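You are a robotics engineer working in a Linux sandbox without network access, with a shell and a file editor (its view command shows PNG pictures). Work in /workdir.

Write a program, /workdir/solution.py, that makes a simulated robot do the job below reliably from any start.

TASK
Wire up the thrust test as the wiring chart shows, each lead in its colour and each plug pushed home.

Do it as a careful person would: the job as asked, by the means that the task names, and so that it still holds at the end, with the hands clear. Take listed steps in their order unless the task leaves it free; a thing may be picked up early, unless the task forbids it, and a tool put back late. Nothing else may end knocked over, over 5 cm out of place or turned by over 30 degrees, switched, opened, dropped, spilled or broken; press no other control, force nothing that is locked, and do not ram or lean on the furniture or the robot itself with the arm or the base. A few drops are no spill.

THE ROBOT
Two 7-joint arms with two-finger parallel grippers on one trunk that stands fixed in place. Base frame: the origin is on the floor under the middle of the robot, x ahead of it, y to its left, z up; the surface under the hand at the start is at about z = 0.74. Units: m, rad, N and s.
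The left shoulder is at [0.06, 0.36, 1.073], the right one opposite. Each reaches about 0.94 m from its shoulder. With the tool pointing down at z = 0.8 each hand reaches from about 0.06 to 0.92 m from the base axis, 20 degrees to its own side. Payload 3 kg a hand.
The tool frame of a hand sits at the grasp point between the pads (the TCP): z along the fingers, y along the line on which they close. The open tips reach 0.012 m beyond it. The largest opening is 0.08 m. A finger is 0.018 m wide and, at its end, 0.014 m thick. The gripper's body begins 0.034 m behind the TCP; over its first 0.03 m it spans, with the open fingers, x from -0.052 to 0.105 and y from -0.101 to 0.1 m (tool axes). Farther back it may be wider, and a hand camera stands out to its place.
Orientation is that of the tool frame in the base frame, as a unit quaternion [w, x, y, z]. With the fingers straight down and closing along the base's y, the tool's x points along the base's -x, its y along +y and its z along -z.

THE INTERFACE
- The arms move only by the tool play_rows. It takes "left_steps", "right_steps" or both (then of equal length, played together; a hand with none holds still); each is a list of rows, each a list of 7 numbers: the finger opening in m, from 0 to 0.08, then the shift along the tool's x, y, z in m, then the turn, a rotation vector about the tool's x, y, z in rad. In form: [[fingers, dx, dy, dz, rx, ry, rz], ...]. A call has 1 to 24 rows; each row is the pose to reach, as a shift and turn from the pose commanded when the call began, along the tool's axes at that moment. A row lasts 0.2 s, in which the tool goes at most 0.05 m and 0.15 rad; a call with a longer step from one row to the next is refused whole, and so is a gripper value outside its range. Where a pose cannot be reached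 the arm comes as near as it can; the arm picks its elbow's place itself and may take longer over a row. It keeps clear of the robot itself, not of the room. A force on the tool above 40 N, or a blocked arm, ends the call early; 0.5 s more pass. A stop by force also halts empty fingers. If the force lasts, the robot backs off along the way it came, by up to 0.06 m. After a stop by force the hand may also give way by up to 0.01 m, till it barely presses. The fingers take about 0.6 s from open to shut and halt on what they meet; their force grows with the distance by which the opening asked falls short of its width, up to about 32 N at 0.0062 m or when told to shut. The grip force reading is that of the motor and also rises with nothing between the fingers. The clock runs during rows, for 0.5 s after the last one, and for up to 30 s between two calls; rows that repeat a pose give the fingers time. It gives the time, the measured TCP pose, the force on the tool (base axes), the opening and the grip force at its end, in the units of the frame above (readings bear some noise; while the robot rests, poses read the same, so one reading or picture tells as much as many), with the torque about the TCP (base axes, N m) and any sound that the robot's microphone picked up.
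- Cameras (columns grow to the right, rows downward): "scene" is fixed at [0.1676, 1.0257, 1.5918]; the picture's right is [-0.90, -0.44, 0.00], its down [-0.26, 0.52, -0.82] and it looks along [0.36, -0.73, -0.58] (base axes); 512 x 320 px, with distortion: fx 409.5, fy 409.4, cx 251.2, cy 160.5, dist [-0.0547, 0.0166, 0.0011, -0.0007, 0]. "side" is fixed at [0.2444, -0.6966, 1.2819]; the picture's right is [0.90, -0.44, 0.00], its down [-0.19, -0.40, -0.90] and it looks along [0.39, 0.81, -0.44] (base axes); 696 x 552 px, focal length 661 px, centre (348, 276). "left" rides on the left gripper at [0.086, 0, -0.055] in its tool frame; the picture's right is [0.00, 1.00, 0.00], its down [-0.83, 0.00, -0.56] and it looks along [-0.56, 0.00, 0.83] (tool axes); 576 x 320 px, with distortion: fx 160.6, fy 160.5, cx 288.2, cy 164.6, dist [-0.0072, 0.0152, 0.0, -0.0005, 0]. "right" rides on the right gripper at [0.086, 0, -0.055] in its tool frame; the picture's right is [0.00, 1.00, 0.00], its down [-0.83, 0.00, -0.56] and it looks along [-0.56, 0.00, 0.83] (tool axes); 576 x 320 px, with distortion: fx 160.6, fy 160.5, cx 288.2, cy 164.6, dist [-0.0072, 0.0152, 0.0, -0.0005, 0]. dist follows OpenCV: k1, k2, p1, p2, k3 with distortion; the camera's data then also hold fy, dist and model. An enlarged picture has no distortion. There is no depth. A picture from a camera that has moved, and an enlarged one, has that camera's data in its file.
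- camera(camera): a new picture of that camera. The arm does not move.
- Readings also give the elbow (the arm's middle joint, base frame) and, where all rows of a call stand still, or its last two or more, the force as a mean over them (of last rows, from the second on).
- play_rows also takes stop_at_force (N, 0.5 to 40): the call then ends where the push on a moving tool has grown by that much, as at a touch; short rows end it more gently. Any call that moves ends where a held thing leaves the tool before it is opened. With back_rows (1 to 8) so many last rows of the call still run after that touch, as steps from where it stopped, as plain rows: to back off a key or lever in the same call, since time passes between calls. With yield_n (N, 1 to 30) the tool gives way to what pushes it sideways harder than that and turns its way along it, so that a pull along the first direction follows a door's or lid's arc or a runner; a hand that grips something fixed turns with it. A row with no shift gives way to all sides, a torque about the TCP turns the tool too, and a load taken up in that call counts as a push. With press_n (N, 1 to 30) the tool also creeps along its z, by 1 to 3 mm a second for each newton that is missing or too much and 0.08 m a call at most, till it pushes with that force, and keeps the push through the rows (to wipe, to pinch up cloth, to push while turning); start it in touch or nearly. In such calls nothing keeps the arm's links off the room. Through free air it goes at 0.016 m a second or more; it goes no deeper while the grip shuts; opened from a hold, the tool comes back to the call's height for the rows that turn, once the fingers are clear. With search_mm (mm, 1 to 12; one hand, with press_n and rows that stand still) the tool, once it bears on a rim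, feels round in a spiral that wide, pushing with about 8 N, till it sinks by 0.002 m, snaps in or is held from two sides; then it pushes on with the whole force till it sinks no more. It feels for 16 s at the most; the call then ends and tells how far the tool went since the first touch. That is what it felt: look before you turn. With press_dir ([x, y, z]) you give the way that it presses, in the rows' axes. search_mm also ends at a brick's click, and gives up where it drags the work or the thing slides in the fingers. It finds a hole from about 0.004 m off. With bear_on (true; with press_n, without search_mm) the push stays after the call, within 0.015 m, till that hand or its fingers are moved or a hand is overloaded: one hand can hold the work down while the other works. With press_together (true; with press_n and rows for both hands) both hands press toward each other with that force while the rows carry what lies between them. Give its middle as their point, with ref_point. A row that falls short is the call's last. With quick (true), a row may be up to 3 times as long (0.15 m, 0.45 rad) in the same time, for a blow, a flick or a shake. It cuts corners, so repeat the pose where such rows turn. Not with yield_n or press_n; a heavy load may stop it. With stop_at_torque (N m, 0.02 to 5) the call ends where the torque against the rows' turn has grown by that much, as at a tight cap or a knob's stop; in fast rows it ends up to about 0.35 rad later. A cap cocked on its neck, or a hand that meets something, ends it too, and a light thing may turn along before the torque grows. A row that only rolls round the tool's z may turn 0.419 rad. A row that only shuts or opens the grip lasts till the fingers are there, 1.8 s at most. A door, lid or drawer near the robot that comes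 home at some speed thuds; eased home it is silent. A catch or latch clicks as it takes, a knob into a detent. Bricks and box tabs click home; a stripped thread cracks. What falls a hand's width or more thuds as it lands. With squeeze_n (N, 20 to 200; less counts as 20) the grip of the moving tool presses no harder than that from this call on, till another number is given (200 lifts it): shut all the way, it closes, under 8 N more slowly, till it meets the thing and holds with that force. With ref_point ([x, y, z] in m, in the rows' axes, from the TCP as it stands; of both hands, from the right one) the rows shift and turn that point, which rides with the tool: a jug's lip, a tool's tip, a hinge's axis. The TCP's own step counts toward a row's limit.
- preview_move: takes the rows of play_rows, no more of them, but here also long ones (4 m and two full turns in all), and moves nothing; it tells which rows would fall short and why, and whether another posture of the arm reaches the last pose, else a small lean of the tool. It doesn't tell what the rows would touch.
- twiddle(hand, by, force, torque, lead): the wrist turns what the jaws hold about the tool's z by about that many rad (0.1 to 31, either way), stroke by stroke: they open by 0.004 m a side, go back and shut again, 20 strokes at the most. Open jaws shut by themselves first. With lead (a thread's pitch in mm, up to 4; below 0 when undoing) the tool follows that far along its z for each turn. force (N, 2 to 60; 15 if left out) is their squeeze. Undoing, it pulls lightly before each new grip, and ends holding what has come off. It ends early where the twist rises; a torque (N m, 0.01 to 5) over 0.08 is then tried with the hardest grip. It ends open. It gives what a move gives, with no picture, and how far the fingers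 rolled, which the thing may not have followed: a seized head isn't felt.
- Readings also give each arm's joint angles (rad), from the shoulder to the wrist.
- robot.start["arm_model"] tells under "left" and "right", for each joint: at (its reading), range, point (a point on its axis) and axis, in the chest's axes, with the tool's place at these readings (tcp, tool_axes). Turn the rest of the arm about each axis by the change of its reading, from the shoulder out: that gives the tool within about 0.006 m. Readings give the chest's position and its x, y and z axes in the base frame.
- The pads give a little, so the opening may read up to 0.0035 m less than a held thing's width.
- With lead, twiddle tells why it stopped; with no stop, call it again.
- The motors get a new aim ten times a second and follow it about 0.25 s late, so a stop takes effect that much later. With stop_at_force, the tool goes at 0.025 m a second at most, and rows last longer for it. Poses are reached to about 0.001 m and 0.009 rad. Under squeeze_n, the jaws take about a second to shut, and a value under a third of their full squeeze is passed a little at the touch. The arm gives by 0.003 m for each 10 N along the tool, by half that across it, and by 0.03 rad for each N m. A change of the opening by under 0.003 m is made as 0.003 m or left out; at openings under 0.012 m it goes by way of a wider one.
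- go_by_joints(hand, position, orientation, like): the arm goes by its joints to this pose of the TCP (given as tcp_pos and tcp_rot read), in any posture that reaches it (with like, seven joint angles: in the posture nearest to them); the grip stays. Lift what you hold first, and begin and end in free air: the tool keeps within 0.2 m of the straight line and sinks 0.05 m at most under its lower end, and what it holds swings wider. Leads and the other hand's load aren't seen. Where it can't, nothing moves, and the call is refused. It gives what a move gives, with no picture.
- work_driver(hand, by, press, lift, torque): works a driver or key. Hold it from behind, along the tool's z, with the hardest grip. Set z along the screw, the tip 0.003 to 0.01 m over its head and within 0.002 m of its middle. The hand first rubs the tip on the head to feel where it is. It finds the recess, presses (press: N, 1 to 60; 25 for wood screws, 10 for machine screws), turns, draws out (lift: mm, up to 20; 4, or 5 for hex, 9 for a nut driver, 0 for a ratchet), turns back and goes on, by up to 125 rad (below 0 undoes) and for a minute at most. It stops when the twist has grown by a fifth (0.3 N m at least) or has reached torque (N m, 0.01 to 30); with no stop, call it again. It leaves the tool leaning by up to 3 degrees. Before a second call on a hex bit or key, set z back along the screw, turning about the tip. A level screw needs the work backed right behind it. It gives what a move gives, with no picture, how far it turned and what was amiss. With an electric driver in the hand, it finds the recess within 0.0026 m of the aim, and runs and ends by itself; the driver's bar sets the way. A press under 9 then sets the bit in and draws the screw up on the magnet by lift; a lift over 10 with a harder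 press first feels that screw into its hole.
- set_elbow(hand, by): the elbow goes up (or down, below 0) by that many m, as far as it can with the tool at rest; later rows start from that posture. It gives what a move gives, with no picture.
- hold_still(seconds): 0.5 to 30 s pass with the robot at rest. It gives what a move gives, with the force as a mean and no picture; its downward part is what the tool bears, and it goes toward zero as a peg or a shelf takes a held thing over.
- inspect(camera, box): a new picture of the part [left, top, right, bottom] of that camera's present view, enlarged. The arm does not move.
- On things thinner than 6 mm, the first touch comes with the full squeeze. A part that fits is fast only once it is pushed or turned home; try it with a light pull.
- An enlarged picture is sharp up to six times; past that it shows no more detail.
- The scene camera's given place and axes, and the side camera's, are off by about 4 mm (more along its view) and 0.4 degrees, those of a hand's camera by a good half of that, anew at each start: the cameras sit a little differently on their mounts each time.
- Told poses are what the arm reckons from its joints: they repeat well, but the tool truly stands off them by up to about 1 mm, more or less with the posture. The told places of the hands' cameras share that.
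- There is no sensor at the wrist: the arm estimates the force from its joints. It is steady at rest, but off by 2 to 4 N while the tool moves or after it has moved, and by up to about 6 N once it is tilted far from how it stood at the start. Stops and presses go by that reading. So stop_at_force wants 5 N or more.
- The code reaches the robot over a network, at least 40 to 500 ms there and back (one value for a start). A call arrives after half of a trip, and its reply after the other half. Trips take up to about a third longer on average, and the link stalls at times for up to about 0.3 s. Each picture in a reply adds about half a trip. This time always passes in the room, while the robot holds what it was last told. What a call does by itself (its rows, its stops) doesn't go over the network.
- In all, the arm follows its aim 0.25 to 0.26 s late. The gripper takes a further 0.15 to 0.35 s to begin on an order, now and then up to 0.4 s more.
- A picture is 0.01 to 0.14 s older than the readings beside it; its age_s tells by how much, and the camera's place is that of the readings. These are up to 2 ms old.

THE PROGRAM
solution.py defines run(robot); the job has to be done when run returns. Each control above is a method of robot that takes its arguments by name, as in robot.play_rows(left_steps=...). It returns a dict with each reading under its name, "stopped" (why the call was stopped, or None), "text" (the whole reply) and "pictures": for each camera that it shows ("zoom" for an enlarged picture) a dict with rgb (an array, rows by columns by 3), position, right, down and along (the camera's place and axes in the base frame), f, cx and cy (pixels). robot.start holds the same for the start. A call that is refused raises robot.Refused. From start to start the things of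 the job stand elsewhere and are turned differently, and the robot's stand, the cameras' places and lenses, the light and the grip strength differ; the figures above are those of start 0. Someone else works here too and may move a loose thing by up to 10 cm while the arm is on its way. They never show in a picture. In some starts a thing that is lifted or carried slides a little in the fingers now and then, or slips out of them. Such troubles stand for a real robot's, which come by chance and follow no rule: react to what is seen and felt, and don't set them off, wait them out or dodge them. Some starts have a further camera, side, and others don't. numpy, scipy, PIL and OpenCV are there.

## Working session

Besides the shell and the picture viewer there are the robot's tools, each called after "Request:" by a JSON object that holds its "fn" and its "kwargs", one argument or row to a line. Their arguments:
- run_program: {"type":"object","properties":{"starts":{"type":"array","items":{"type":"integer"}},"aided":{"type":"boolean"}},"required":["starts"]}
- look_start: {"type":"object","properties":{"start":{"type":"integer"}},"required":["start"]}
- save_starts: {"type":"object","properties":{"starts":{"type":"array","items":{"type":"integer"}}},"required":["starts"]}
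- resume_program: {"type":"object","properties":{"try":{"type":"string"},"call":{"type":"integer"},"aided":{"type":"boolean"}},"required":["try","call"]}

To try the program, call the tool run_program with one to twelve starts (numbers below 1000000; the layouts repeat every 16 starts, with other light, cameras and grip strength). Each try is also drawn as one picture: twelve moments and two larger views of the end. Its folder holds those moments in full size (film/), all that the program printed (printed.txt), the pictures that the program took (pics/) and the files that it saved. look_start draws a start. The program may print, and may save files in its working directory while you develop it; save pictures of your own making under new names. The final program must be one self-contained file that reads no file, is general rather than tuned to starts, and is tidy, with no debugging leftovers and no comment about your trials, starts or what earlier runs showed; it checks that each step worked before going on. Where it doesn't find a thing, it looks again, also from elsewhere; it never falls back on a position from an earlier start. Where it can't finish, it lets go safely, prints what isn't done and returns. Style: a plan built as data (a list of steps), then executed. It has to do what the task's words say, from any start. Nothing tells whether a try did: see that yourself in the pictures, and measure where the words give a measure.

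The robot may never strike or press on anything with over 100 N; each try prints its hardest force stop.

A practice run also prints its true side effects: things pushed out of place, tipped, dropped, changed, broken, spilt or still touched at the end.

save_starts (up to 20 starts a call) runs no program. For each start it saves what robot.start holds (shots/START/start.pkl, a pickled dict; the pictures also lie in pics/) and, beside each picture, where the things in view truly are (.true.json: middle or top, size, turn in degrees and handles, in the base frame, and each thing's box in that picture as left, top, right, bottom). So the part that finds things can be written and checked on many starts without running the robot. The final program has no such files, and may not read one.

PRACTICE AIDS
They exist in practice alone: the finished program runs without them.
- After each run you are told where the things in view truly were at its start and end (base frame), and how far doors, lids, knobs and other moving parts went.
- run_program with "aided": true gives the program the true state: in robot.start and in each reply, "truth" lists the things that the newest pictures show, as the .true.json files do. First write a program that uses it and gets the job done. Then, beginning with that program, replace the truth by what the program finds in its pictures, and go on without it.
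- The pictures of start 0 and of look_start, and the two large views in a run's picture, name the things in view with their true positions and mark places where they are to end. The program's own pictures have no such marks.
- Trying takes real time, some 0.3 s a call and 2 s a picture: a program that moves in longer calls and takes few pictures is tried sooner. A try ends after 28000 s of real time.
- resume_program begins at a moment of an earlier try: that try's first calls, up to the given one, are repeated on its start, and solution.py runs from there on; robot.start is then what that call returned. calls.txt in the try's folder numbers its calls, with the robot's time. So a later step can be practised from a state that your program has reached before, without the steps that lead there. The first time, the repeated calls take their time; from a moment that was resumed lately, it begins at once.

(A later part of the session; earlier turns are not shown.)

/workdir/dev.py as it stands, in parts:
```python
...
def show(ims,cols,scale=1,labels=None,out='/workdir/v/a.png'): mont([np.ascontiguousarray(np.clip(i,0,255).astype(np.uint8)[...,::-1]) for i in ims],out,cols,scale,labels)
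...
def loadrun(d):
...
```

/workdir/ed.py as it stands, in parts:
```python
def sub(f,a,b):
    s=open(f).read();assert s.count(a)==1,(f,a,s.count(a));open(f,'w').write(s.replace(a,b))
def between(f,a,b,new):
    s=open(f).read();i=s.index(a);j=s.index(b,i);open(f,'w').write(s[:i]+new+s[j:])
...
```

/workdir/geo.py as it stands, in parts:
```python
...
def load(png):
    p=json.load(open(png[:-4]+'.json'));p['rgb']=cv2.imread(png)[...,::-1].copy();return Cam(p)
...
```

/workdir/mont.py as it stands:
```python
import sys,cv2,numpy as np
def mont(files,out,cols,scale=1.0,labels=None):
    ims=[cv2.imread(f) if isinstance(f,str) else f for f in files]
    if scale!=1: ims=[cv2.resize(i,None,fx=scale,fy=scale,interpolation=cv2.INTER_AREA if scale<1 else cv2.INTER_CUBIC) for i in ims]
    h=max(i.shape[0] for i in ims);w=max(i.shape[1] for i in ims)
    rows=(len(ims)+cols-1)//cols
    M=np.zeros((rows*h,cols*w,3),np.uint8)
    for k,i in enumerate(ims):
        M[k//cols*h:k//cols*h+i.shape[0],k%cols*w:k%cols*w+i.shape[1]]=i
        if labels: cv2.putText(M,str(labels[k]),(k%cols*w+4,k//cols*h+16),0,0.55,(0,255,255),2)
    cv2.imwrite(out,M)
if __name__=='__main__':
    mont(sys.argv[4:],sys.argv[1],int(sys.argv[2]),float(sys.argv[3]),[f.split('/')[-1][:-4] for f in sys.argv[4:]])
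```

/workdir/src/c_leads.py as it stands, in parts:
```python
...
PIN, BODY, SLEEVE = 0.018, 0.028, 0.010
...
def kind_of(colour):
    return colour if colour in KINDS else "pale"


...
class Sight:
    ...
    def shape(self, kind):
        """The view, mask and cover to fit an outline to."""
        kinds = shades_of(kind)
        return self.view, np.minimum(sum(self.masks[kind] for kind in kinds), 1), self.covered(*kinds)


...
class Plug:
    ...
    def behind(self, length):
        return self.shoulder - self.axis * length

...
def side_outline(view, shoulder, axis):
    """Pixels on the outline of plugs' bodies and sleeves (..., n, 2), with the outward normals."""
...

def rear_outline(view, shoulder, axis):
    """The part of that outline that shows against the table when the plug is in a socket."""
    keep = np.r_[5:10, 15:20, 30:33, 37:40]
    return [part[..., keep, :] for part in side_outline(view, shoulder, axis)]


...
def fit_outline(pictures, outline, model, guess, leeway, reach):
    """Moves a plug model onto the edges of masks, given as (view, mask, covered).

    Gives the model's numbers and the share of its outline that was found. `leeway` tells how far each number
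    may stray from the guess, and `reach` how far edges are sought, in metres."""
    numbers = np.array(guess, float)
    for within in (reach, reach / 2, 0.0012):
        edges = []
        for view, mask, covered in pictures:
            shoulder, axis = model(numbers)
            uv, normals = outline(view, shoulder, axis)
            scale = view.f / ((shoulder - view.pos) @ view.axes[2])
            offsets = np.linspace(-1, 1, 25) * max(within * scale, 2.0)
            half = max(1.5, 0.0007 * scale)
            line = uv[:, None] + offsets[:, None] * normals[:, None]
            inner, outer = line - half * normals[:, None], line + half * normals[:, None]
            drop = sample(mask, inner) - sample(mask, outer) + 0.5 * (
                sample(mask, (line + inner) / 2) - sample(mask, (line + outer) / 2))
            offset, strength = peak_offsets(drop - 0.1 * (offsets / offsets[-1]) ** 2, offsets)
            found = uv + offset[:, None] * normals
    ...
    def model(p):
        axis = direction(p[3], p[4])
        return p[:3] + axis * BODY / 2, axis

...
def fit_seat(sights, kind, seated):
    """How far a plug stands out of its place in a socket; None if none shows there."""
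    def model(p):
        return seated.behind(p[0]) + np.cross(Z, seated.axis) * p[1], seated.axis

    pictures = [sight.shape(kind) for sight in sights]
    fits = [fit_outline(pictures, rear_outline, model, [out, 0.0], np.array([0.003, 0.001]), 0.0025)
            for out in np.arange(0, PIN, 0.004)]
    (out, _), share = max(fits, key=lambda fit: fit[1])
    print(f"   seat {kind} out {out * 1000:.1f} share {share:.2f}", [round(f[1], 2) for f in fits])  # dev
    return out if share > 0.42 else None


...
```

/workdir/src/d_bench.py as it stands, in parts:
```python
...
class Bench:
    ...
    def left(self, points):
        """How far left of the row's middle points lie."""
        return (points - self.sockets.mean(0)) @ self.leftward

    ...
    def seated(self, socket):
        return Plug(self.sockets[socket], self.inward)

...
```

View /workdir/v/a.png

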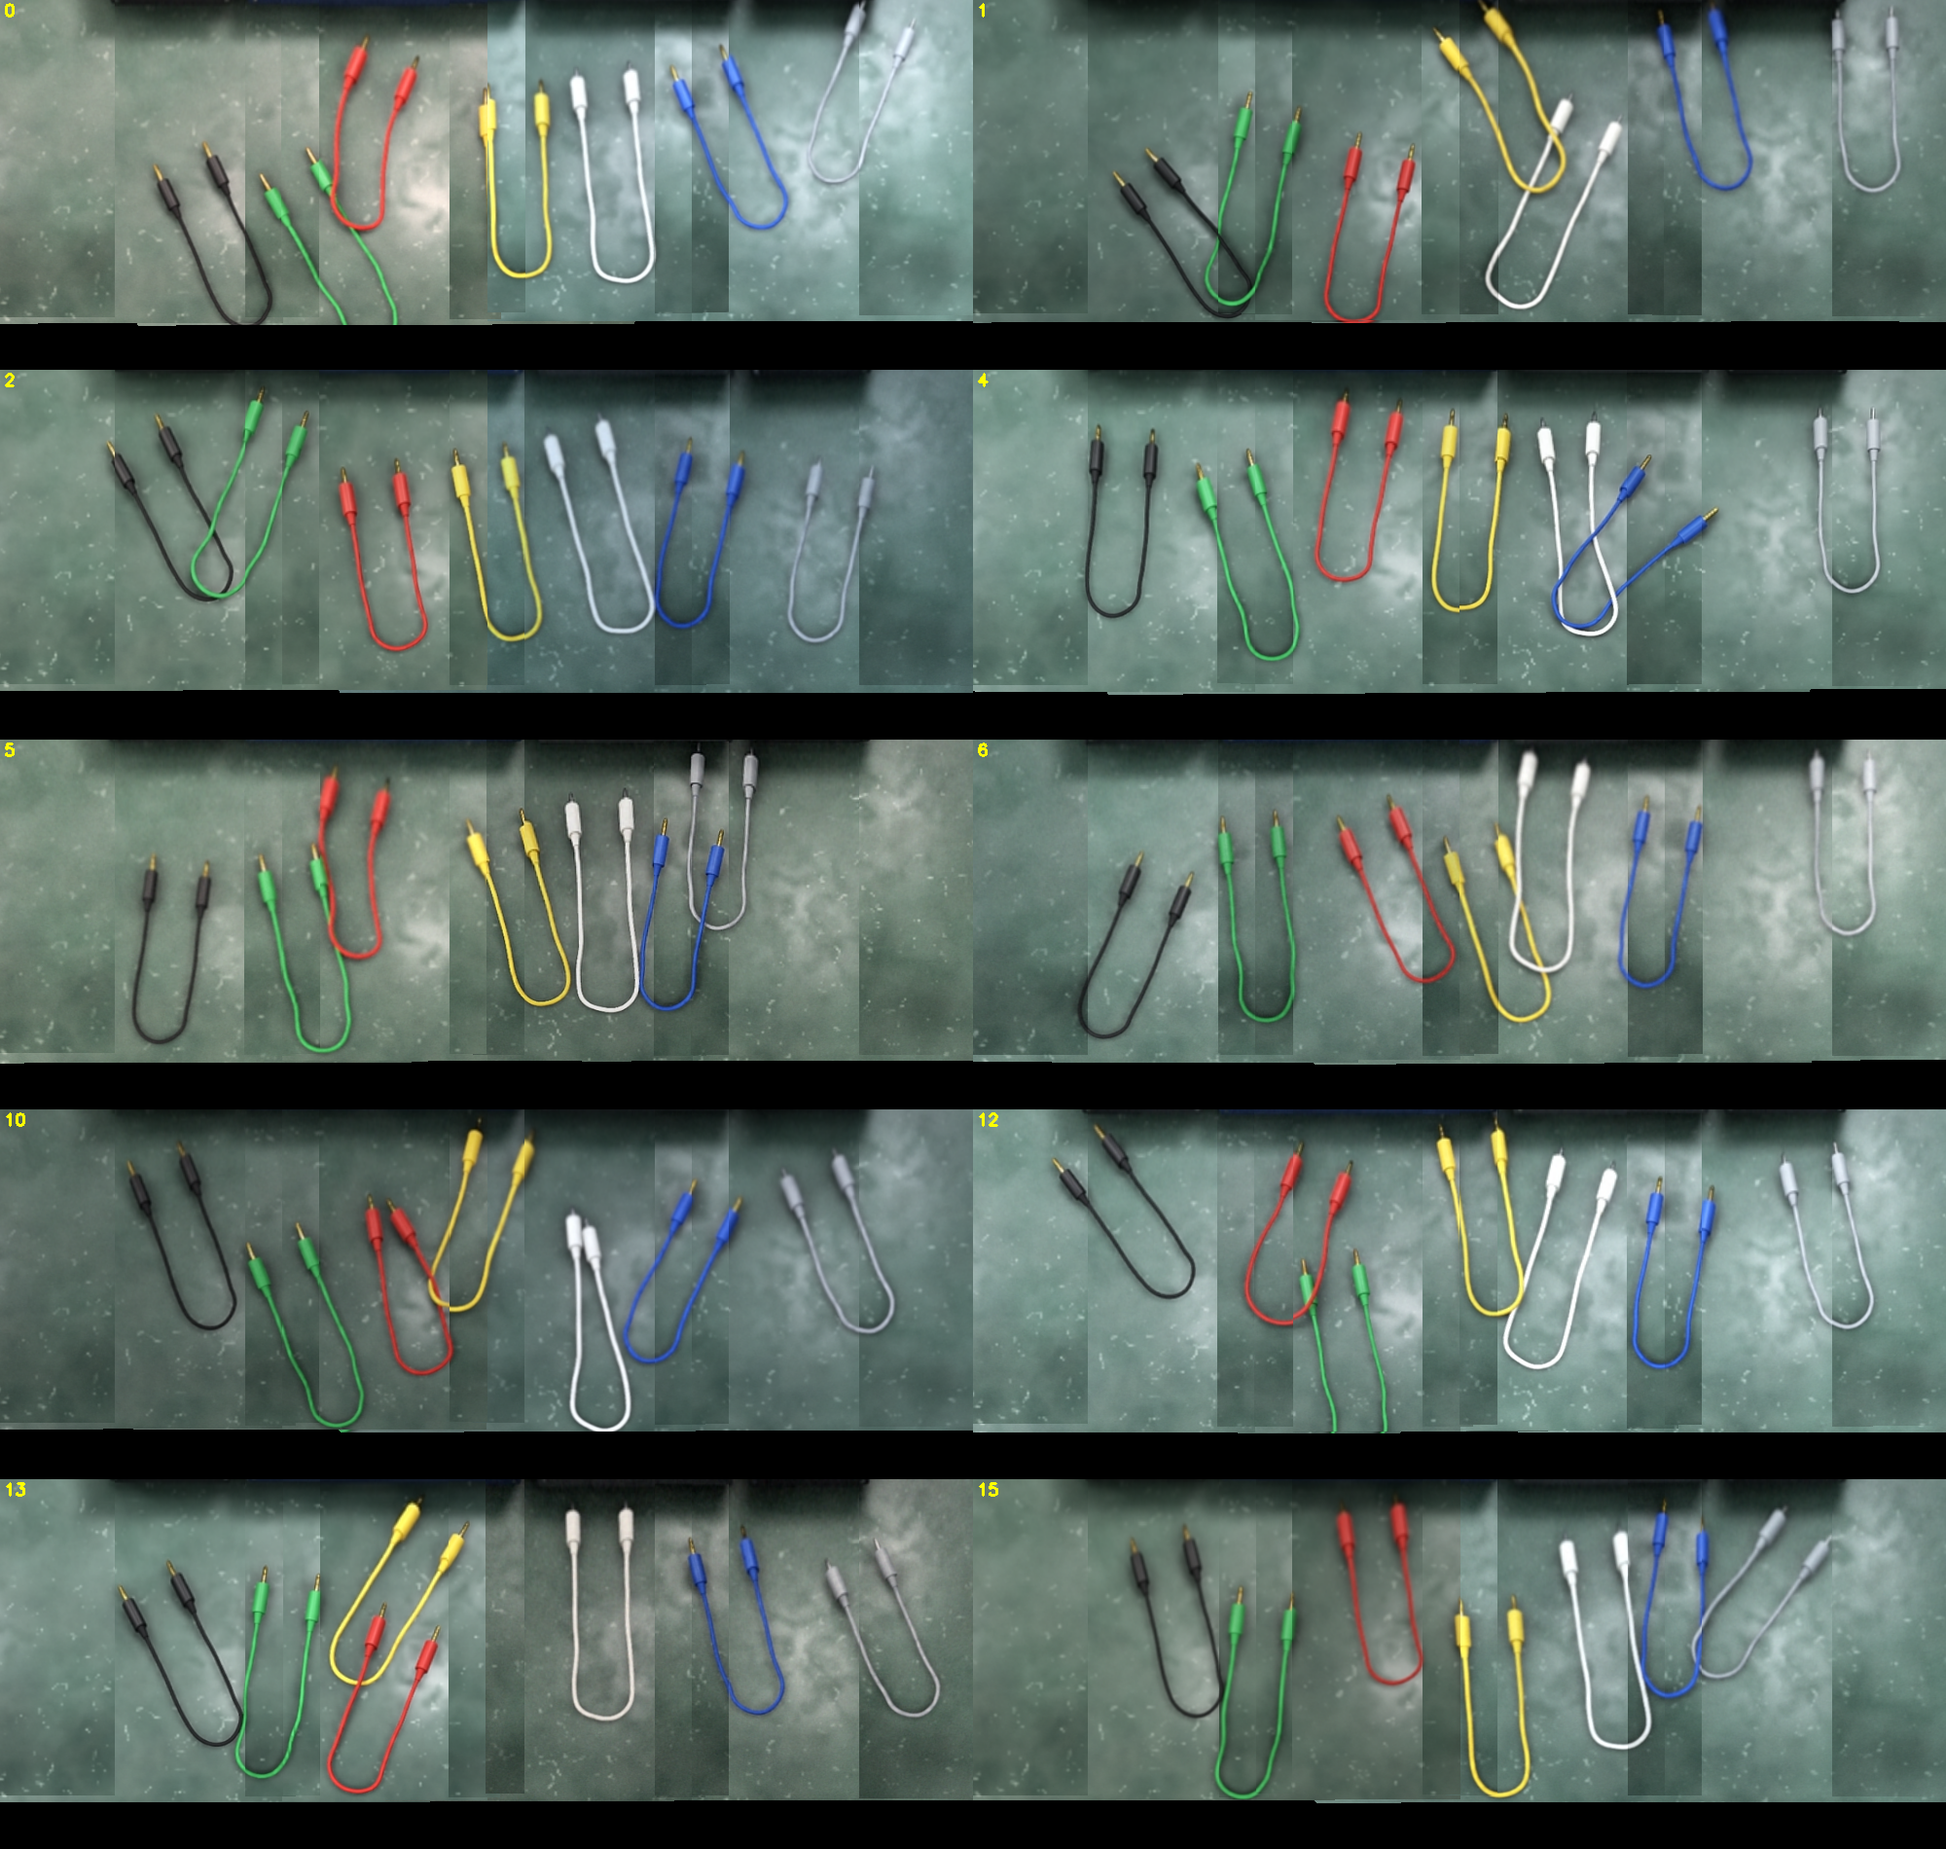

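```bash
cd /workdir && cat > t43.py <<'E'
from dev import *
ims=[];lab=[]
for d,ns in (('017_start34',(938,953,974)),('015_start18',(643,677)),('016_start27',(872,893))):
    log=pickle.load(open('runs/'+d+'/log.pkl','rb'))[0]
    L=[l for l in log if 'stands_out' in l['stack']]
    for n in ns:
        for l in [l for l in L if l['n']<=n][-2:]: ims.append(l['pic']['rgb'][::-1,::-1]);lab.append('%s %d'%(d[4:],l['n']))
show(ims,4,0.85,lab)
E
python3 t43.py; grep -h "seat" runs/01[67]_*/notes.txt | awk '{print $4, $8}' | sort -k2 -n | head -30
```

```text
black 0.00
black 0.00
black 0.00
black 0.00
black 0.00
black 0.00
black 0.00
black 0.00
black 0.00
black 0.00
black 0.00
black 0.00
black 0.00
black 0.00
black 0.00
black 0.00
black 0.00
black 0.00
black 0.00
black 0.00
blue 0.00
blue 0.00
blue 0.00
blue 0.00
blue 0.00
blue 0.00
blue 0.00
blue 0.00
blue 0.00
blue 0.00
```

View /workdir/v/a.png

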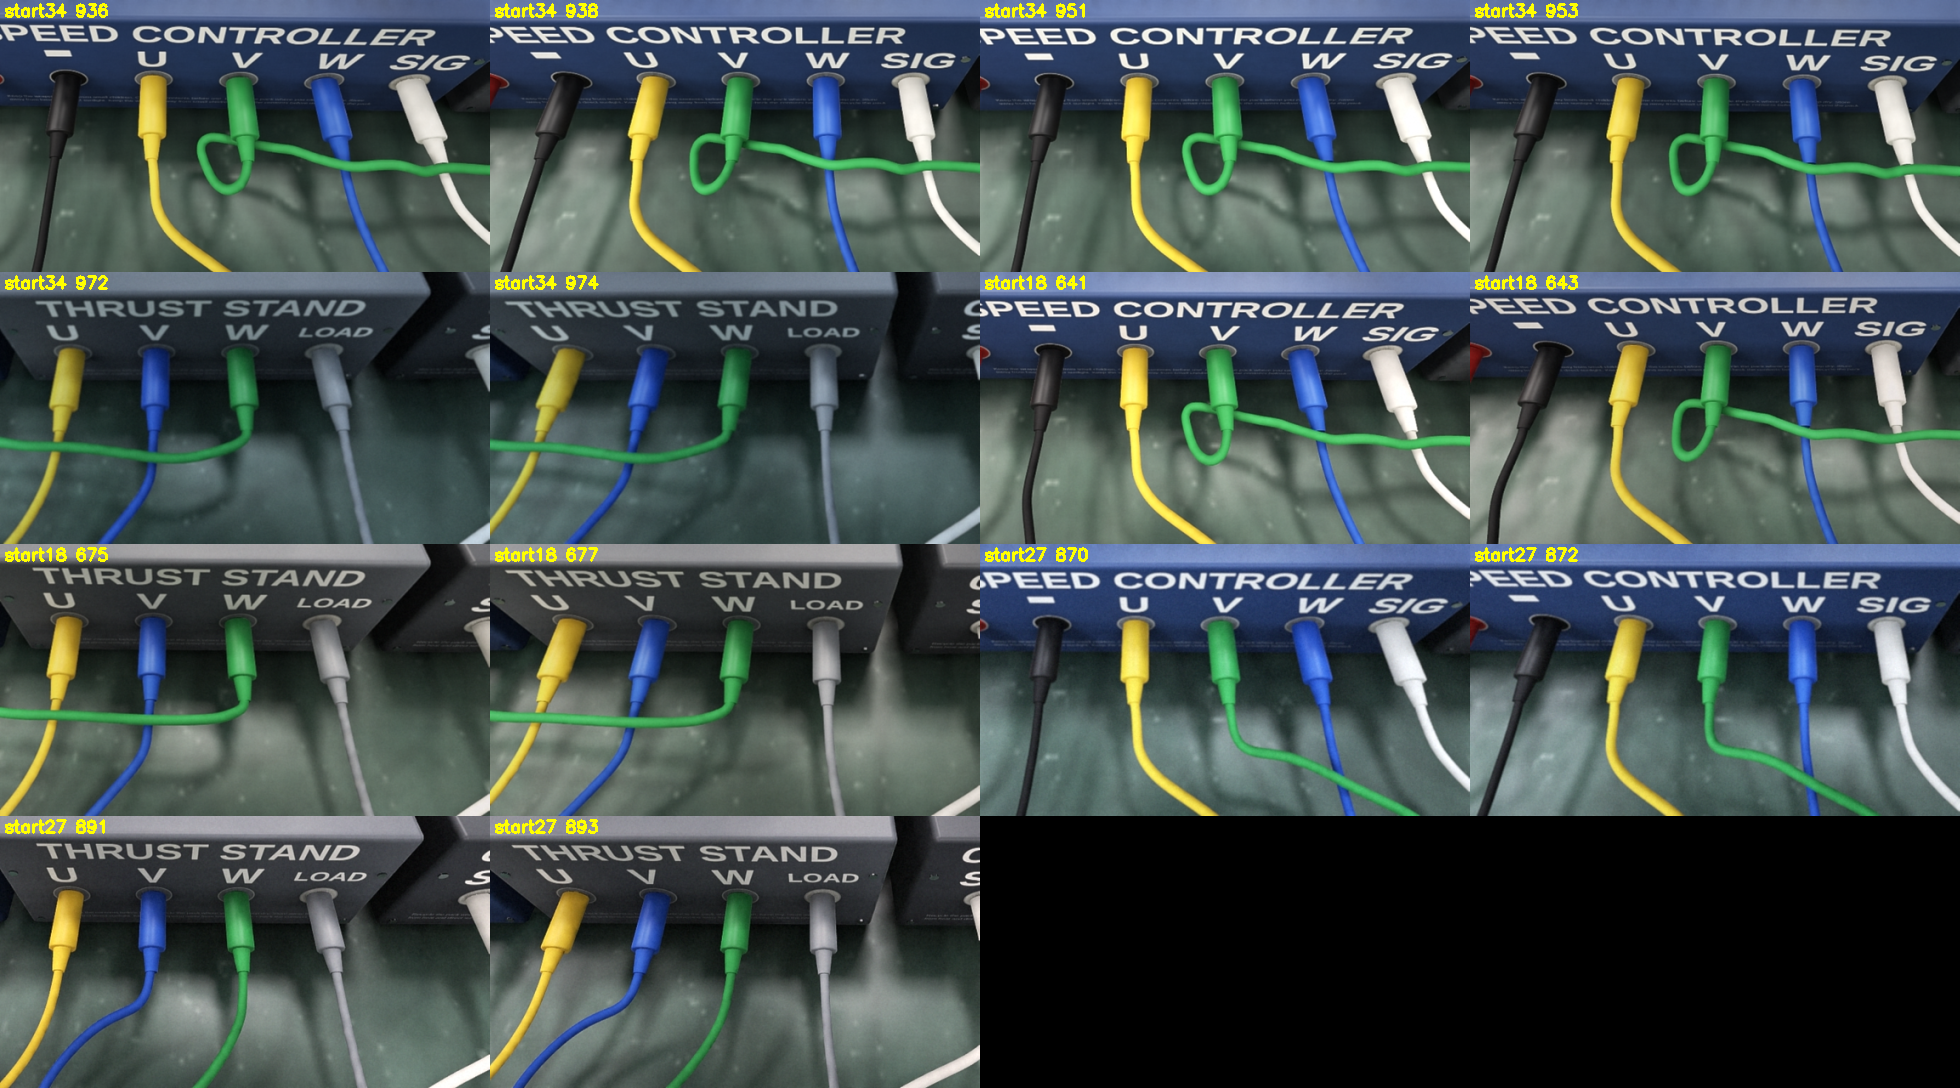

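```bash
cd /workdir && cat > t44.py <<'E'
import glob,re,collections,numpy as np
S=collections.defaultdict(list)
for f in glob.glob('runs/01[567]_*/notes.txt'):
    for l in open(f):
        m=re.search(r'seat (\w+) out ([-\d.]+) share ([\d.]+)',l)
        if m: S[m[1]].append((float(m[3]),float(m[2])))
for k,v in S.items():
    v=np.array(v);a=v[v[:,0]>0.15]
    print(k,len(v),'low',np.round(np.sort(v[v[:,0]<=0.15][:,0])[-3:],2),'share pct',np.percentile(a[:,0],[0,2,10,50,90]).round(2),'out',np.percentile(a[:,1],[0,5,50,95,100]).round(1))
E
python3 t44.py; cat > t45.py <<'E'
from dev import *
ims=[];lab=[]
for d,ns in (('017_start34',(938,974)),('015_start18',(677,)),('016_start27',(872,893))):
    log,calls,B,sight=loadrun('runs/'+d)
    L=[l for l in log if 'stands_out' in l['stack']]
    for n in ns:
        l=[l for l in L if l['n']<=n][-1];s=sight(l)
        v,m,c=s.shape('green')
        cut=lambda im:im[::-1,::-1][40:260,180:400]
        ims+=[cut(l['pic']['rgb']),cut(np.dstack([c*150,m*255,s.unseen*150]))];lab+=['%s %d'%(d[4:],l['n']),'']
show(ims,4,2,lab)
E
python3 t45.py
```

```text
red 91 low [0. 0. 0.] share pct [0.56 0.62 0.72 0.81 0.91] out [-1.  -1.  -0.1  0.7  1. ]
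black 82 low [0. 0. 0.] share pct [0.41 0.52 0.69 0.88 0.97] out [-1.9 -1.8 -1.   0.8  2.8]
yellow 110 low [0.   0.06 0.09] share pct [0.16 0.17 0.44 0.53 0.66] out [-0.8 -0.1  0.6  3.3 15.4]
green 90 low [0. 0. 0.] share pct [0.38 0.41 0.44 0.56 0.69] out [-0.3 -0.1  0.5  2.7  3.4]
blue 87 low [0. 0. 0.] share pct [0.47 0.47 0.53 0.66 0.78] out [-0.8 -0.4  0.2  2.3  4.1]
pale 162 low [0.06 0.06 0.06] share pct [0.31 0.49 0.56 0.75 0.97] out [-1.1 -0.8  0.3  2.3  7.1]
```

View /workdir/v/a.png

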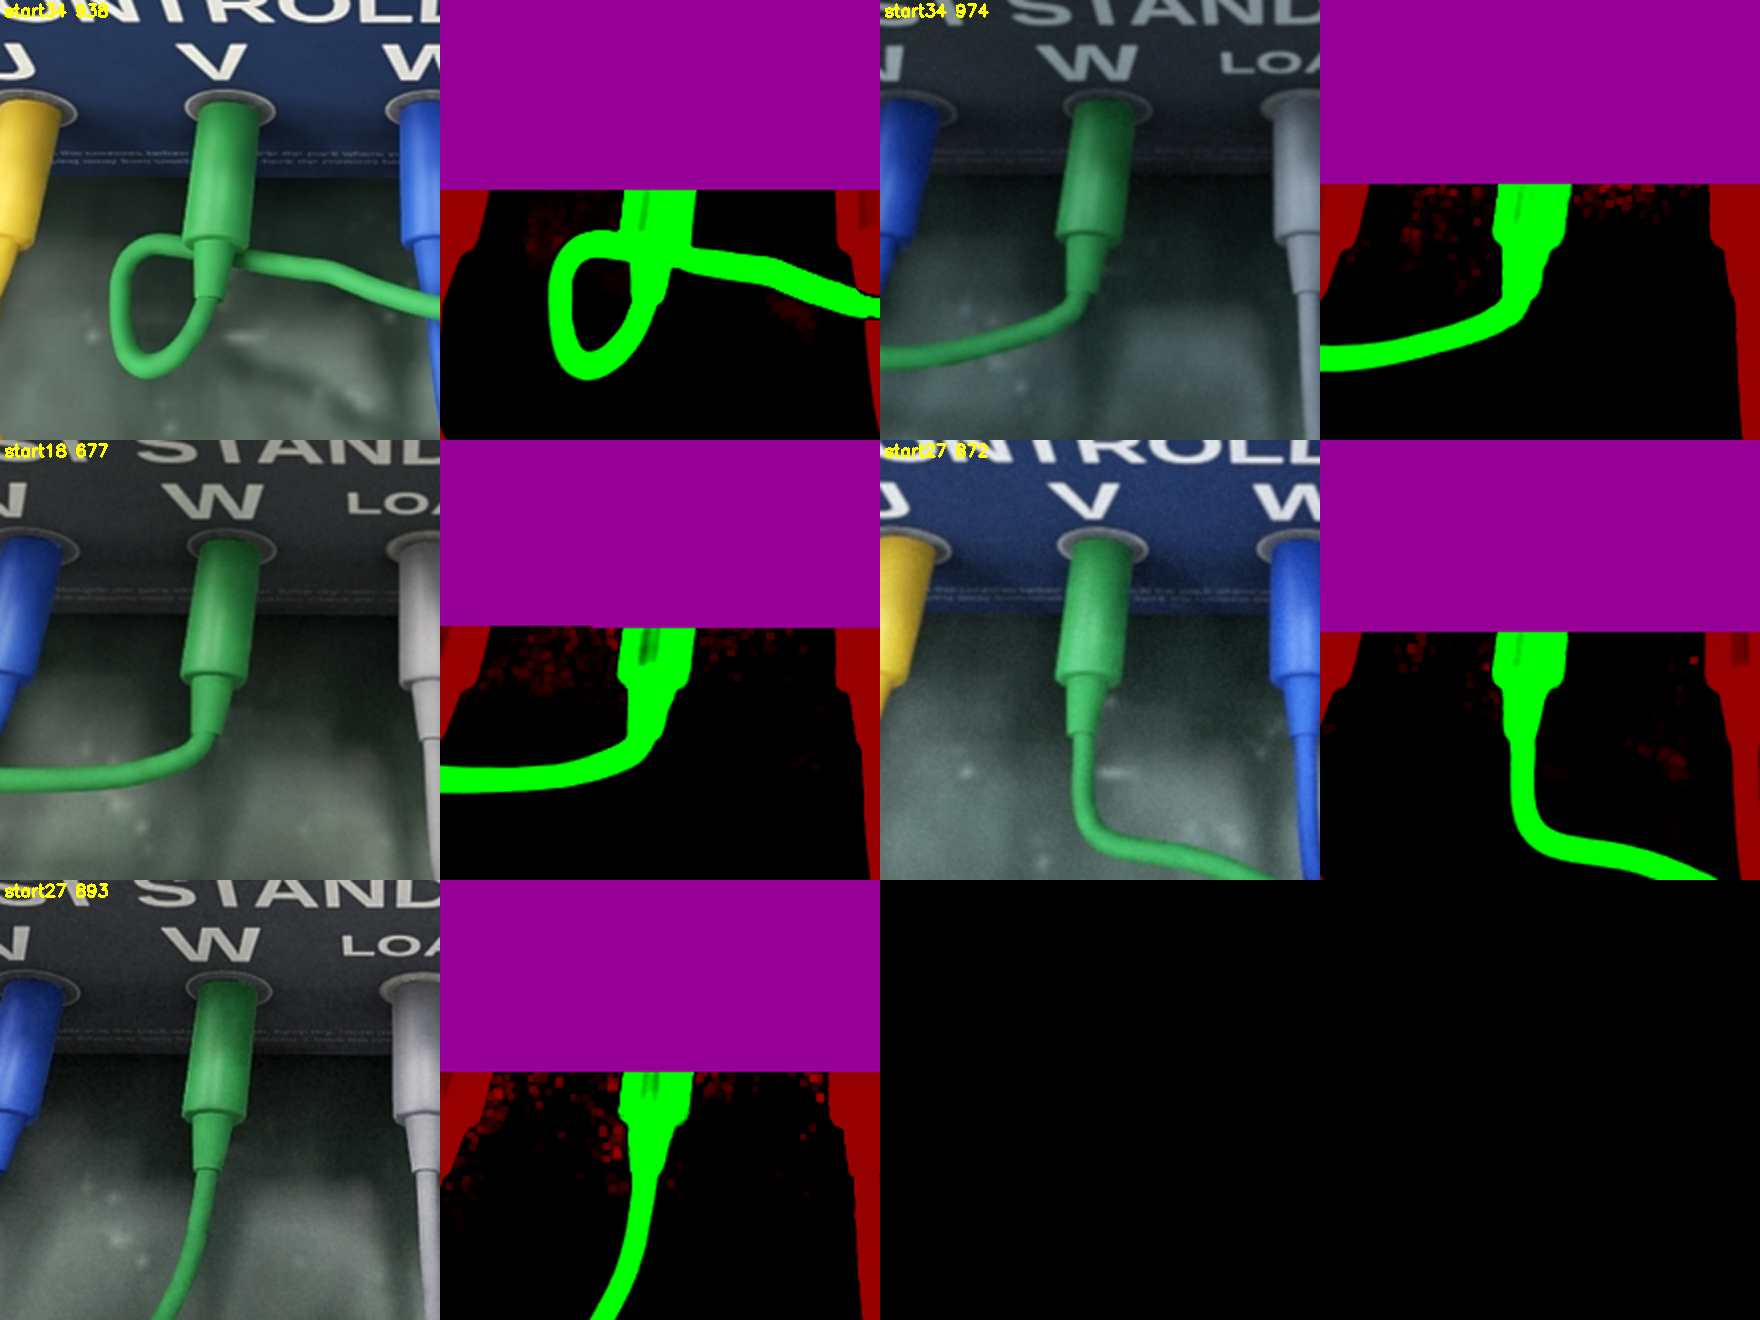

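```bash
cd /workdir && cp -r src src_v5 && cat ed.py && cat > e1.py <<'E'
from ed import *
sub(C,'''def rear_outline(view, shoulder, axis):
    """The part of that outline that shows against the table when the plug is in a socket."""
    keep = np.r_[5:10, 15:20, 30:33, 37:40]
    return [part[..., keep, :] for part in side_outline(view, shoulder, axis)]
''','''def rear_outline(view, shoulder, axis, blur):
    """The part of that outline that shows against the table when the plug is in a socket, `blur` pixels wider."""
    uv, normals = (part[np.r_[5:10, 15:20, 30:33, 37:40]] for part in side_outline(view, shoulder, axis))
    return uv + blur * normals, normals
''')
sub(C,'''            shoulder, axis = model(numbers)
            uv, normals = outline(view, shoulder, axis)
''','''            shoulder, *rest = model(numbers)
            uv, normals = outline(view, shoulder, *rest)
''')
between(C,'''        return seated.behind(p[0]) + np.cross(Z, seated.axis) * p[1], seated.axis
''','''    print(f"   seat {kind}''','''        return seated.behind(p[0]) + np.cross(Z, seated.axis) * p[1], seated.axis, p[2]

    pictures = [sight.shape(kind) for sight in sights]
    fits = [fit_outline(pictures, rear_outline, model, [out, 0.0, 0.5], np.array([0.003, 0.001, 0.7]), 0.0025)
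            for out in np.arange(0, PIN, 0.004)]
    (out, *_), share = max(fits, key=lambda fit: fit[1])
''')
E
PYTHONPATH=. python3 e1.py; sed -n '/^def fit_seat/,/^def fit_hold/p' src/c_leads.py
cat > t46.py <<'E'
from dev import *
import builtins,re
CH=dict(red=(0,2),black=(1,3),yellow=(4,8),green=(5,10),blue=(6,9),white=(7,12),grey=(11,13))
for d in sys.argv[1:]:
    log,calls,B,sight=loadrun(d)
    old={int(m[1]):(m[2],m[3]) for l in open(d+'/notes.txt') for m in [re.search(r'\[(\d+) .*seat \w+ out ([-\d.]+) share ([\d.]+)',l)] if m}
    L=[l for l in log if 'stands_out' in l['stack']]
    for a,b in zip(L[::2],L[1::2]):
        S=[sight(a),sight(b)];k=np.argmin(np.abs(B.left(B.sockets)-B.left((S[0].view.tool_pos+S[1].view.tool_pos)/2)))
        c=next(c for c in CH if k in CH[c])
        print(d[5:],b['n'],k,'old',*old.get(b['n'],('?','?')),end='');fit_seat(S,kind_of(c),B.seated(k))
E
(python3 t46.py runs/017_start3[034] runs/015_start18 > o1.txt 2>&1 &); python3 t46.py runs/017_start3[16] runs/016_start2[267] > o2.txt 2>&1; sleep 20; cat o1.txt o2.txt | awk '{print $8,$12,$6,$10,$5,$1,$2,$3}' | sort -k2 -n | awk '$2>0.05' | head -60
```

```text
def sub(f,a,b):
    s=open(f).read();assert s.count(a)==1,(f,a,s.count(a));open(f,'w').write(s.replace(a,b))
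def between(f,a,b,new):
    s=open(f).read();i=s.index(a);j=s.index(b,i);open(f,'w').write(s[:i]+new+s[j:])
A,B,C,D,E=['src/'+n+'.py' for n in('a_core','b_panel','c_leads','d_bench','e_job')]
def fit_seat(sights, kind, seated):
    """How far a plug stands out of its place in a socket; None if none shows there."""
    def model(p):
        return seated.behind(p[0]) + np.cross(Z, seated.axis) * p[1], seated.axis, p[2]

    pictures = [sight.shape(kind) for sight in sights]
    fits = [fit_outline(pictures, rear_outline, model, [out, 0.0, 0.5], np.array([0.003, 0.001, 0.7]), 0.0025)
            for out in np.arange(0, PIN, 0.004)]
    (out, *_), share = max(fits, key=lambda fit: fit[1])
    print(f"   seat {kind} out {out * 1000:.1f} share {share:.2f}", [round(f[1], 2) for f in fits])  # dev
    return out if share > 0.42 else None


def fit_hold(sight, kind, expected):
pale 0.06 0.03 8.0 8.0 016_start26 233 13
pale 0.06 0.06 16.0 16.0 016_start26 245 13
pale 0.06 0.06 16.8 17.5 016_start26 237 13
pale 0.09 0.06 12.0 12.0 016_start26 229 13
yellow 0.09 0.09 9.6 10.8 017_start36 425 4
yellow 0.16 0.16 15.0 15.4 017_start36 429 4
yellow 0.16 0.16 6.7 11.1 017_start36 433 4
yellow 0.16 0.19 12.4 12.7 017_start36 441 4
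pale 0.19 0.06 17.3 12.0 016_start26 241 13
black 0.47 0.50 -0.8 -1.1 016_start22 1033 3
green 0.47 0.47 2.4 2.5 017_start34 953 5
green 0.50 0.44 3.2 3.4 017_start34 938 5
pale 0.50 0.62 -0.2 -0.4 016_start22 1066 11
green 0.53 0.44 0.4 0.4 016_start22 1062 10
green 0.56 0.50 2.3 2.5 015_start18 643 5
yellow 0.56 0.44 0.4 0.3 017_start31 1085 8
yellow 0.59 0.59 0.5 1.0 017_start34 934 4
green 0.62 0.53 0.8 0.5 017_start31 1097 10
red 0.62 0.62 -0.5 -0.3 015_start18 631 2
yellow 0.62 0.53 0.4 1.1 016_start22 890 8
black 0.66 0.72 -1.4 -1.6 016_start22 866 1
blue 0.66 0.59 0.3 0.7 016_start22 1045 6
blue 0.66 0.59 0.7 2.3 016_start22 1058 9
red 0.66 0.72 0.1 0.3 017_start34 999 2
yellow 0.66 0.56 -1.3 1.1 016_start26 1050 8
pale 0.69 0.62 -0.5 -0.0 016_start22 797 13
yellow 0.69 0.59 0.3 1.0 017_start34 1007 4
blue 0.72 0.66 -0.7 -0.1 017_start33 979 6
red 0.72 0.72 0.1 0.4 017_start34 926 2
yellow 0.72 0.50 0.6 1.3 016_start22 776 8
black 0.75 0.69 -0.7 -0.9 016_start22 760 3
blue 0.75 0.53 0.6 2.5 016_start22 895 9
green 0.75 0.59 -0.0 0.7 016_start27 872 5
pale 0.75 0.50 0.3 1.1 017_start34 982 12
pale 0.75 0.56 -0.3 0.0 015_start18 689 13
pale 0.75 0.56 -0.4 0.3 016_start22 1070 12
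pale 0.75 0.69 -0.6 -0.1 016_start22 1074 13
pale 0.75 0.78 0.0 0.4 017_start34 978 11
yellow 0.75 0.50 -0.3 1.2 016_start22 1037 4
black 0.78 0.59 0.0 -0.3 017_start34 1003 3
green 0.78 0.38 0.6 2.9 017_start31 1093 10
green 0.78 0.47 -0.0 0.1 016_start22 899 10
pale 0.78 0.59 -0.2 0.5 016_start22 333 12
pale 0.78 0.69 -0.4 0.1 017_start31 1109 13
pale 0.78 0.88 -1.1 -0.4 016_start27 897 11
red 0.78 0.72 -0.7 0.2 016_start22 756 2
yellow 0.78 0.47 -1.3 0.2 016_start27 885 8
black 0.81 0.72 -1.3 -1.6 017_start33 967 3
black 0.81 0.75 -1.0 -1.2 016_start22 874 3
black 0.81 0.78 0.1 -0.2 017_start34 930 3
blue 0.81 0.53 0.7 0.6 017_start34 970 9
blue 0.81 0.59 -1.5 -0.1 016_start27 889 9
blue 0.81 0.72 3.1 3.8 017_start33 544 6
green 0.81 0.44 0.1 0.5 017_start34 974 10
green 0.81 0.47 0.0 0.2 016_start22 785 10
green 0.81 0.59 -0.2 0.5 017_start30 977 5
green 0.81 0.62 -0.0 0.6 016_start22 1041 5
pale 0.81 0.62 -0.7 -0.1 016_start22 911 13
pale 0.81 0.78 -0.0 -0.0 016_start22 903 11
yellow 0.81 0.50 0.2 1.4 017_start33 987 8
```

```bash
cd /workdir && cat o1.txt o2.txt | awk '$12>0.3{print $8,$12,$6,$10,$5,$1,$2,$3}' | sort -k4 -n | awk '$4>0.8 || $5>1.5 || $4<-1.5'; cat o1.txt o2.txt | awk '$12>0.3{s+=$10;q+=$10*$10;n++}END{print n,s/n,sqrt(q/n)}'; python3 - <<'E'
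from dev import *
log,calls,B,sight=loadrun('runs/017_start36');print(B.left(B.sockets).round(3),B.sockets[0],B.yaw)
E
grep -h "rearrange" runs/01[67]_*/notes.txt | wc -l; for d in runs/015_*; do echo $d $(grep -c rearrange $d/notes.txt) $(grep -c Setback $d/notes.txt) $(tail -1 $d/notes.txt); done
```

```text
black 0.91 0.91 -1.7 -1.9 017_start34 995 1
black 0.94 0.94 -1.6 -1.9 017_start34 922 1
green 0.84 0.44 -0.9 2.7 016_start26 1062 10
pale 0.91 0.56 -0.7 2.4 016_start26 1070 12
pale 0.94 0.62 -0.5 2.2 016_start26 392 12
yellow 0.91 0.53 0.1 3.3 015_start18 655 8
yellow 0.94 0.53 0.5 2.5 017_start34 965 8
blue 0.75 0.53 0.6 2.5 016_start22 895 9
green 0.78 0.38 0.6 2.9 017_start31 1093 10
blue 0.66 0.59 0.7 2.3 016_start22 1058 9
pale 0.84 0.56 1.6 2.2 016_start26 379 12
green 0.56 0.50 2.3 2.5 015_start18 643 5
green 0.47 0.47 2.4 2.5 017_start34 953 5
pale 0.94 0.62 2.7 3.4 016_start22 320 12
blue 0.81 0.72 3.1 3.8 017_start33 544 6
green 0.50 0.44 3.2 3.4 017_start34 938 5
pale 0.84 0.69 4.3 4.8 017_start34 390 12
pale 1.00 1.00 5.6 5.8 017_start34 344 7
pale 0.94 0.91 6.6 6.8 017_start34 214 11
174 -0.148276 1.09403
[ 0.331  0.288  0.207  0.164  0.121  0.078  0.035 -0.008 -0.081 -0.124 -0.167 -0.21  -0.294 -0.337] [0.8091 0.3259 0.7801] 0.5
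200
runs/015_start10 14 2 [861 1411s] All plugs are home.
runs/015_start11 7 0 [733 1281s] All plugs are home.
runs/015_start12 7 0 [711 1237s] All plugs are home.
runs/015_start13 8 4 [707 1169s] All plugs are home.
runs/015_start14 5 0 [726 1369s] All plugs are home.
runs/015_start15 7 2 [690 1234s] All plugs are home.
runs/015_start18 4 1 [690 1162s] All plugs are home.
runs/015_start20 13 3 [795 1359s] All plugs are home.
runs/015_start23 3 0 [631 1095s] All plugs are home.
runs/015_start24
runs/015_start3 4 0 [678 1151s] All plugs are home.
runs/015_start5 4 1 [705 1316s] All plugs are home.grep: runs/015_start24/notes.txt: No such file or directory
grep: runs/015_start24/notes.txt: No such file or directory
tail: cannot open 'runs/015_start24/notes.txt' for reading: No such file or directory
```

```bash
cd /workdir && sed -i 's/return out if share > 0.42 else None/return out if share > 0.33 else None/' src/c_leads.py; grep -h "pull back" runs/01[567]_*/notes.txt | awk '{print $3,$12}' | sort | uniq -c | awk '{a[$2]=a[$2]" "$3"x"$1}END{for(k in a)print k,a[k]}'; for a in 015_start11:475 016_start27:610 015_start18:529 017_start34:798 015_start20:354 015_start15:382; do d=${a%:*}; n=${a#*:}; echo $d; grep -A5 "^\[$n " runs/$d/notes.txt | cut -c1-150 | head -7; done
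```

```text
red  69,x3 70,x18
grey  70,x19 71,x5 96,x1
yellow  74,x1 75,x18 76,x4
white  43,x1 88,x1 89,x12 90,x9 95,x1 96,x1
black  69,x19 70,x3
green  80,x20
blue  69,x1 70,x21 71,x1
015_start11
[475 855s] black -> 3: gap 0.156 left 0.356 yaw -20 z 0.745 clutter 141.75
[475 855s]    rearrange behind 0.006 clutter 5 cost 0.17 by [ 0.056 -0.174 -0.005] turn 31 -> gap 0.100 left 0.184 yaw 0
[480 862s]    close 0.71
[494 883s] black -> 3: gap 0.101 left 0.173 yaw -14 z 0.748 clutter 0.0
[499 889s]    close 0.74
[504 898s]    lean 28.3 hold [-15.9   0.   15.2] fingers 7.6
[507 908s]    touch 5.1 [-1.  1.  1.] 
016_start27
[610 1349s] black -> 3: gap 0.156 left 0.352 yaw -20 z 0.747 clutter 155.93115234375
[610 1349s]    rearrange behind -0.012 clutter 0 cost 0.18 by [ 0.057 -0.164 -0.004] turn 30 -> gap 0.100 left 0.184 yaw 0
[615 1358s]    close 0.65
[629 1391s] black -> 3: gap 0.099 left 0.175 yaw -10 z 0.748 clutter 0.0
[634 1400s]    close 0.61
[640 1422s] EXP drop black 3
[642 1427s] Setback: dropped on purpose.
015_start18
[529 923s] green -> 10: gap 0.137 left 0.186 yaw -25 z 0.746 clutter 159.75
[529 923s]    rearrange behind -0.012 clutter 0 cost 0.26 by [-0.042 -0.249 -0.005] turn 39 -> gap 0.180 left -0.067 yaw 0
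[534 930s]    close 0.61
[554 958s] green -> 10: gap 0.134 left 0.119 yaw -24 z 0.746 clutter 0.0
[554 958s]    rearrange behind 0.017 clutter 0 cost 0.07 by [-0.047 -0.233 -0.006] turn 37 -> gap 0.180 left -0.107 yaw 0
[559 968s]    close 0.82
[573 993s] green -> 5: gap 0.206 left 0.077 yaw 57 z 0.745 clutter 0.0
017_start34
[798 1618s] green -> 10: gap 0.126 left 0.186 yaw -19 z 0.744 clutter 108.032958984375
[798 1618s]    rearrange behind 0.006 clutter 35 cost 0.88 by [-0.054 -0.255 -0.003] turn 30 -> gap 0.180 left -0.067 yaw 0
[803 1626s]    close 0.47
[824 1666s] green -> 10: gap 0.130 left 0.159 yaw -17 z 0.745 clutter 99.0
[824 1666s]    rearrange behind 0.050 clutter 0 cost 0.77 by [-0.055 -0.035 -0.007] turn 41 -> gap 0.187 left 0.159 yaw 24
[840 1698s] green -> 10: gap 0.171 left 0.111 yaw -20 z 0.745 clutter 0.0
[846 1709s]    close 0.72
015_start20
[354 602s] blue -> 6: gap 0.147 left -0.240 yaw -58 z 0.746 clutter 200.25
[354 602s]    rearrange behind 0.066 clutter 0 cost 0.73 by [-0.037  0.088 -0.003] turn 0 -> gap 0.184 left -0.152 yaw -58
[369 629s] blue -> 6: gap 0.251 left -0.105 yaw -144 z 0.747 clutter 0.0
[375 639s]    close 0.65
[381 652s]    lean 22.5 hold [-15.7   0.   15.7] fingers 7.6
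[384 662s]    touch 5.4 [ 2. -2. -3.] 
[385 664s]    push 2.8 [-14.   4.  -0.]  False
015_start15
[382 668s] blue -> 6: gap 0.227 left -0.211 yaw 105 z 0.749 clutter 0.0
[382 668s]    rearrange behind 0.017 clutter 0 cost 0.05 by [ 0.046  0.182 -0.009] turn -145 -> gap 0.160 left -0.045 yaw 0
[387 677s]    close 0.57
[402 703s] blue -> 6: gap 0.173 left -0.062 yaw 42 z 0.744 clutter 0.0
[408 714s]    close 0.70
[413 724s]    lean 21.7 hold [-15.9   0.   15.3] fingers 7.4
[416 734s]    touch 9.7 [ 6.  1. -2.] 
```

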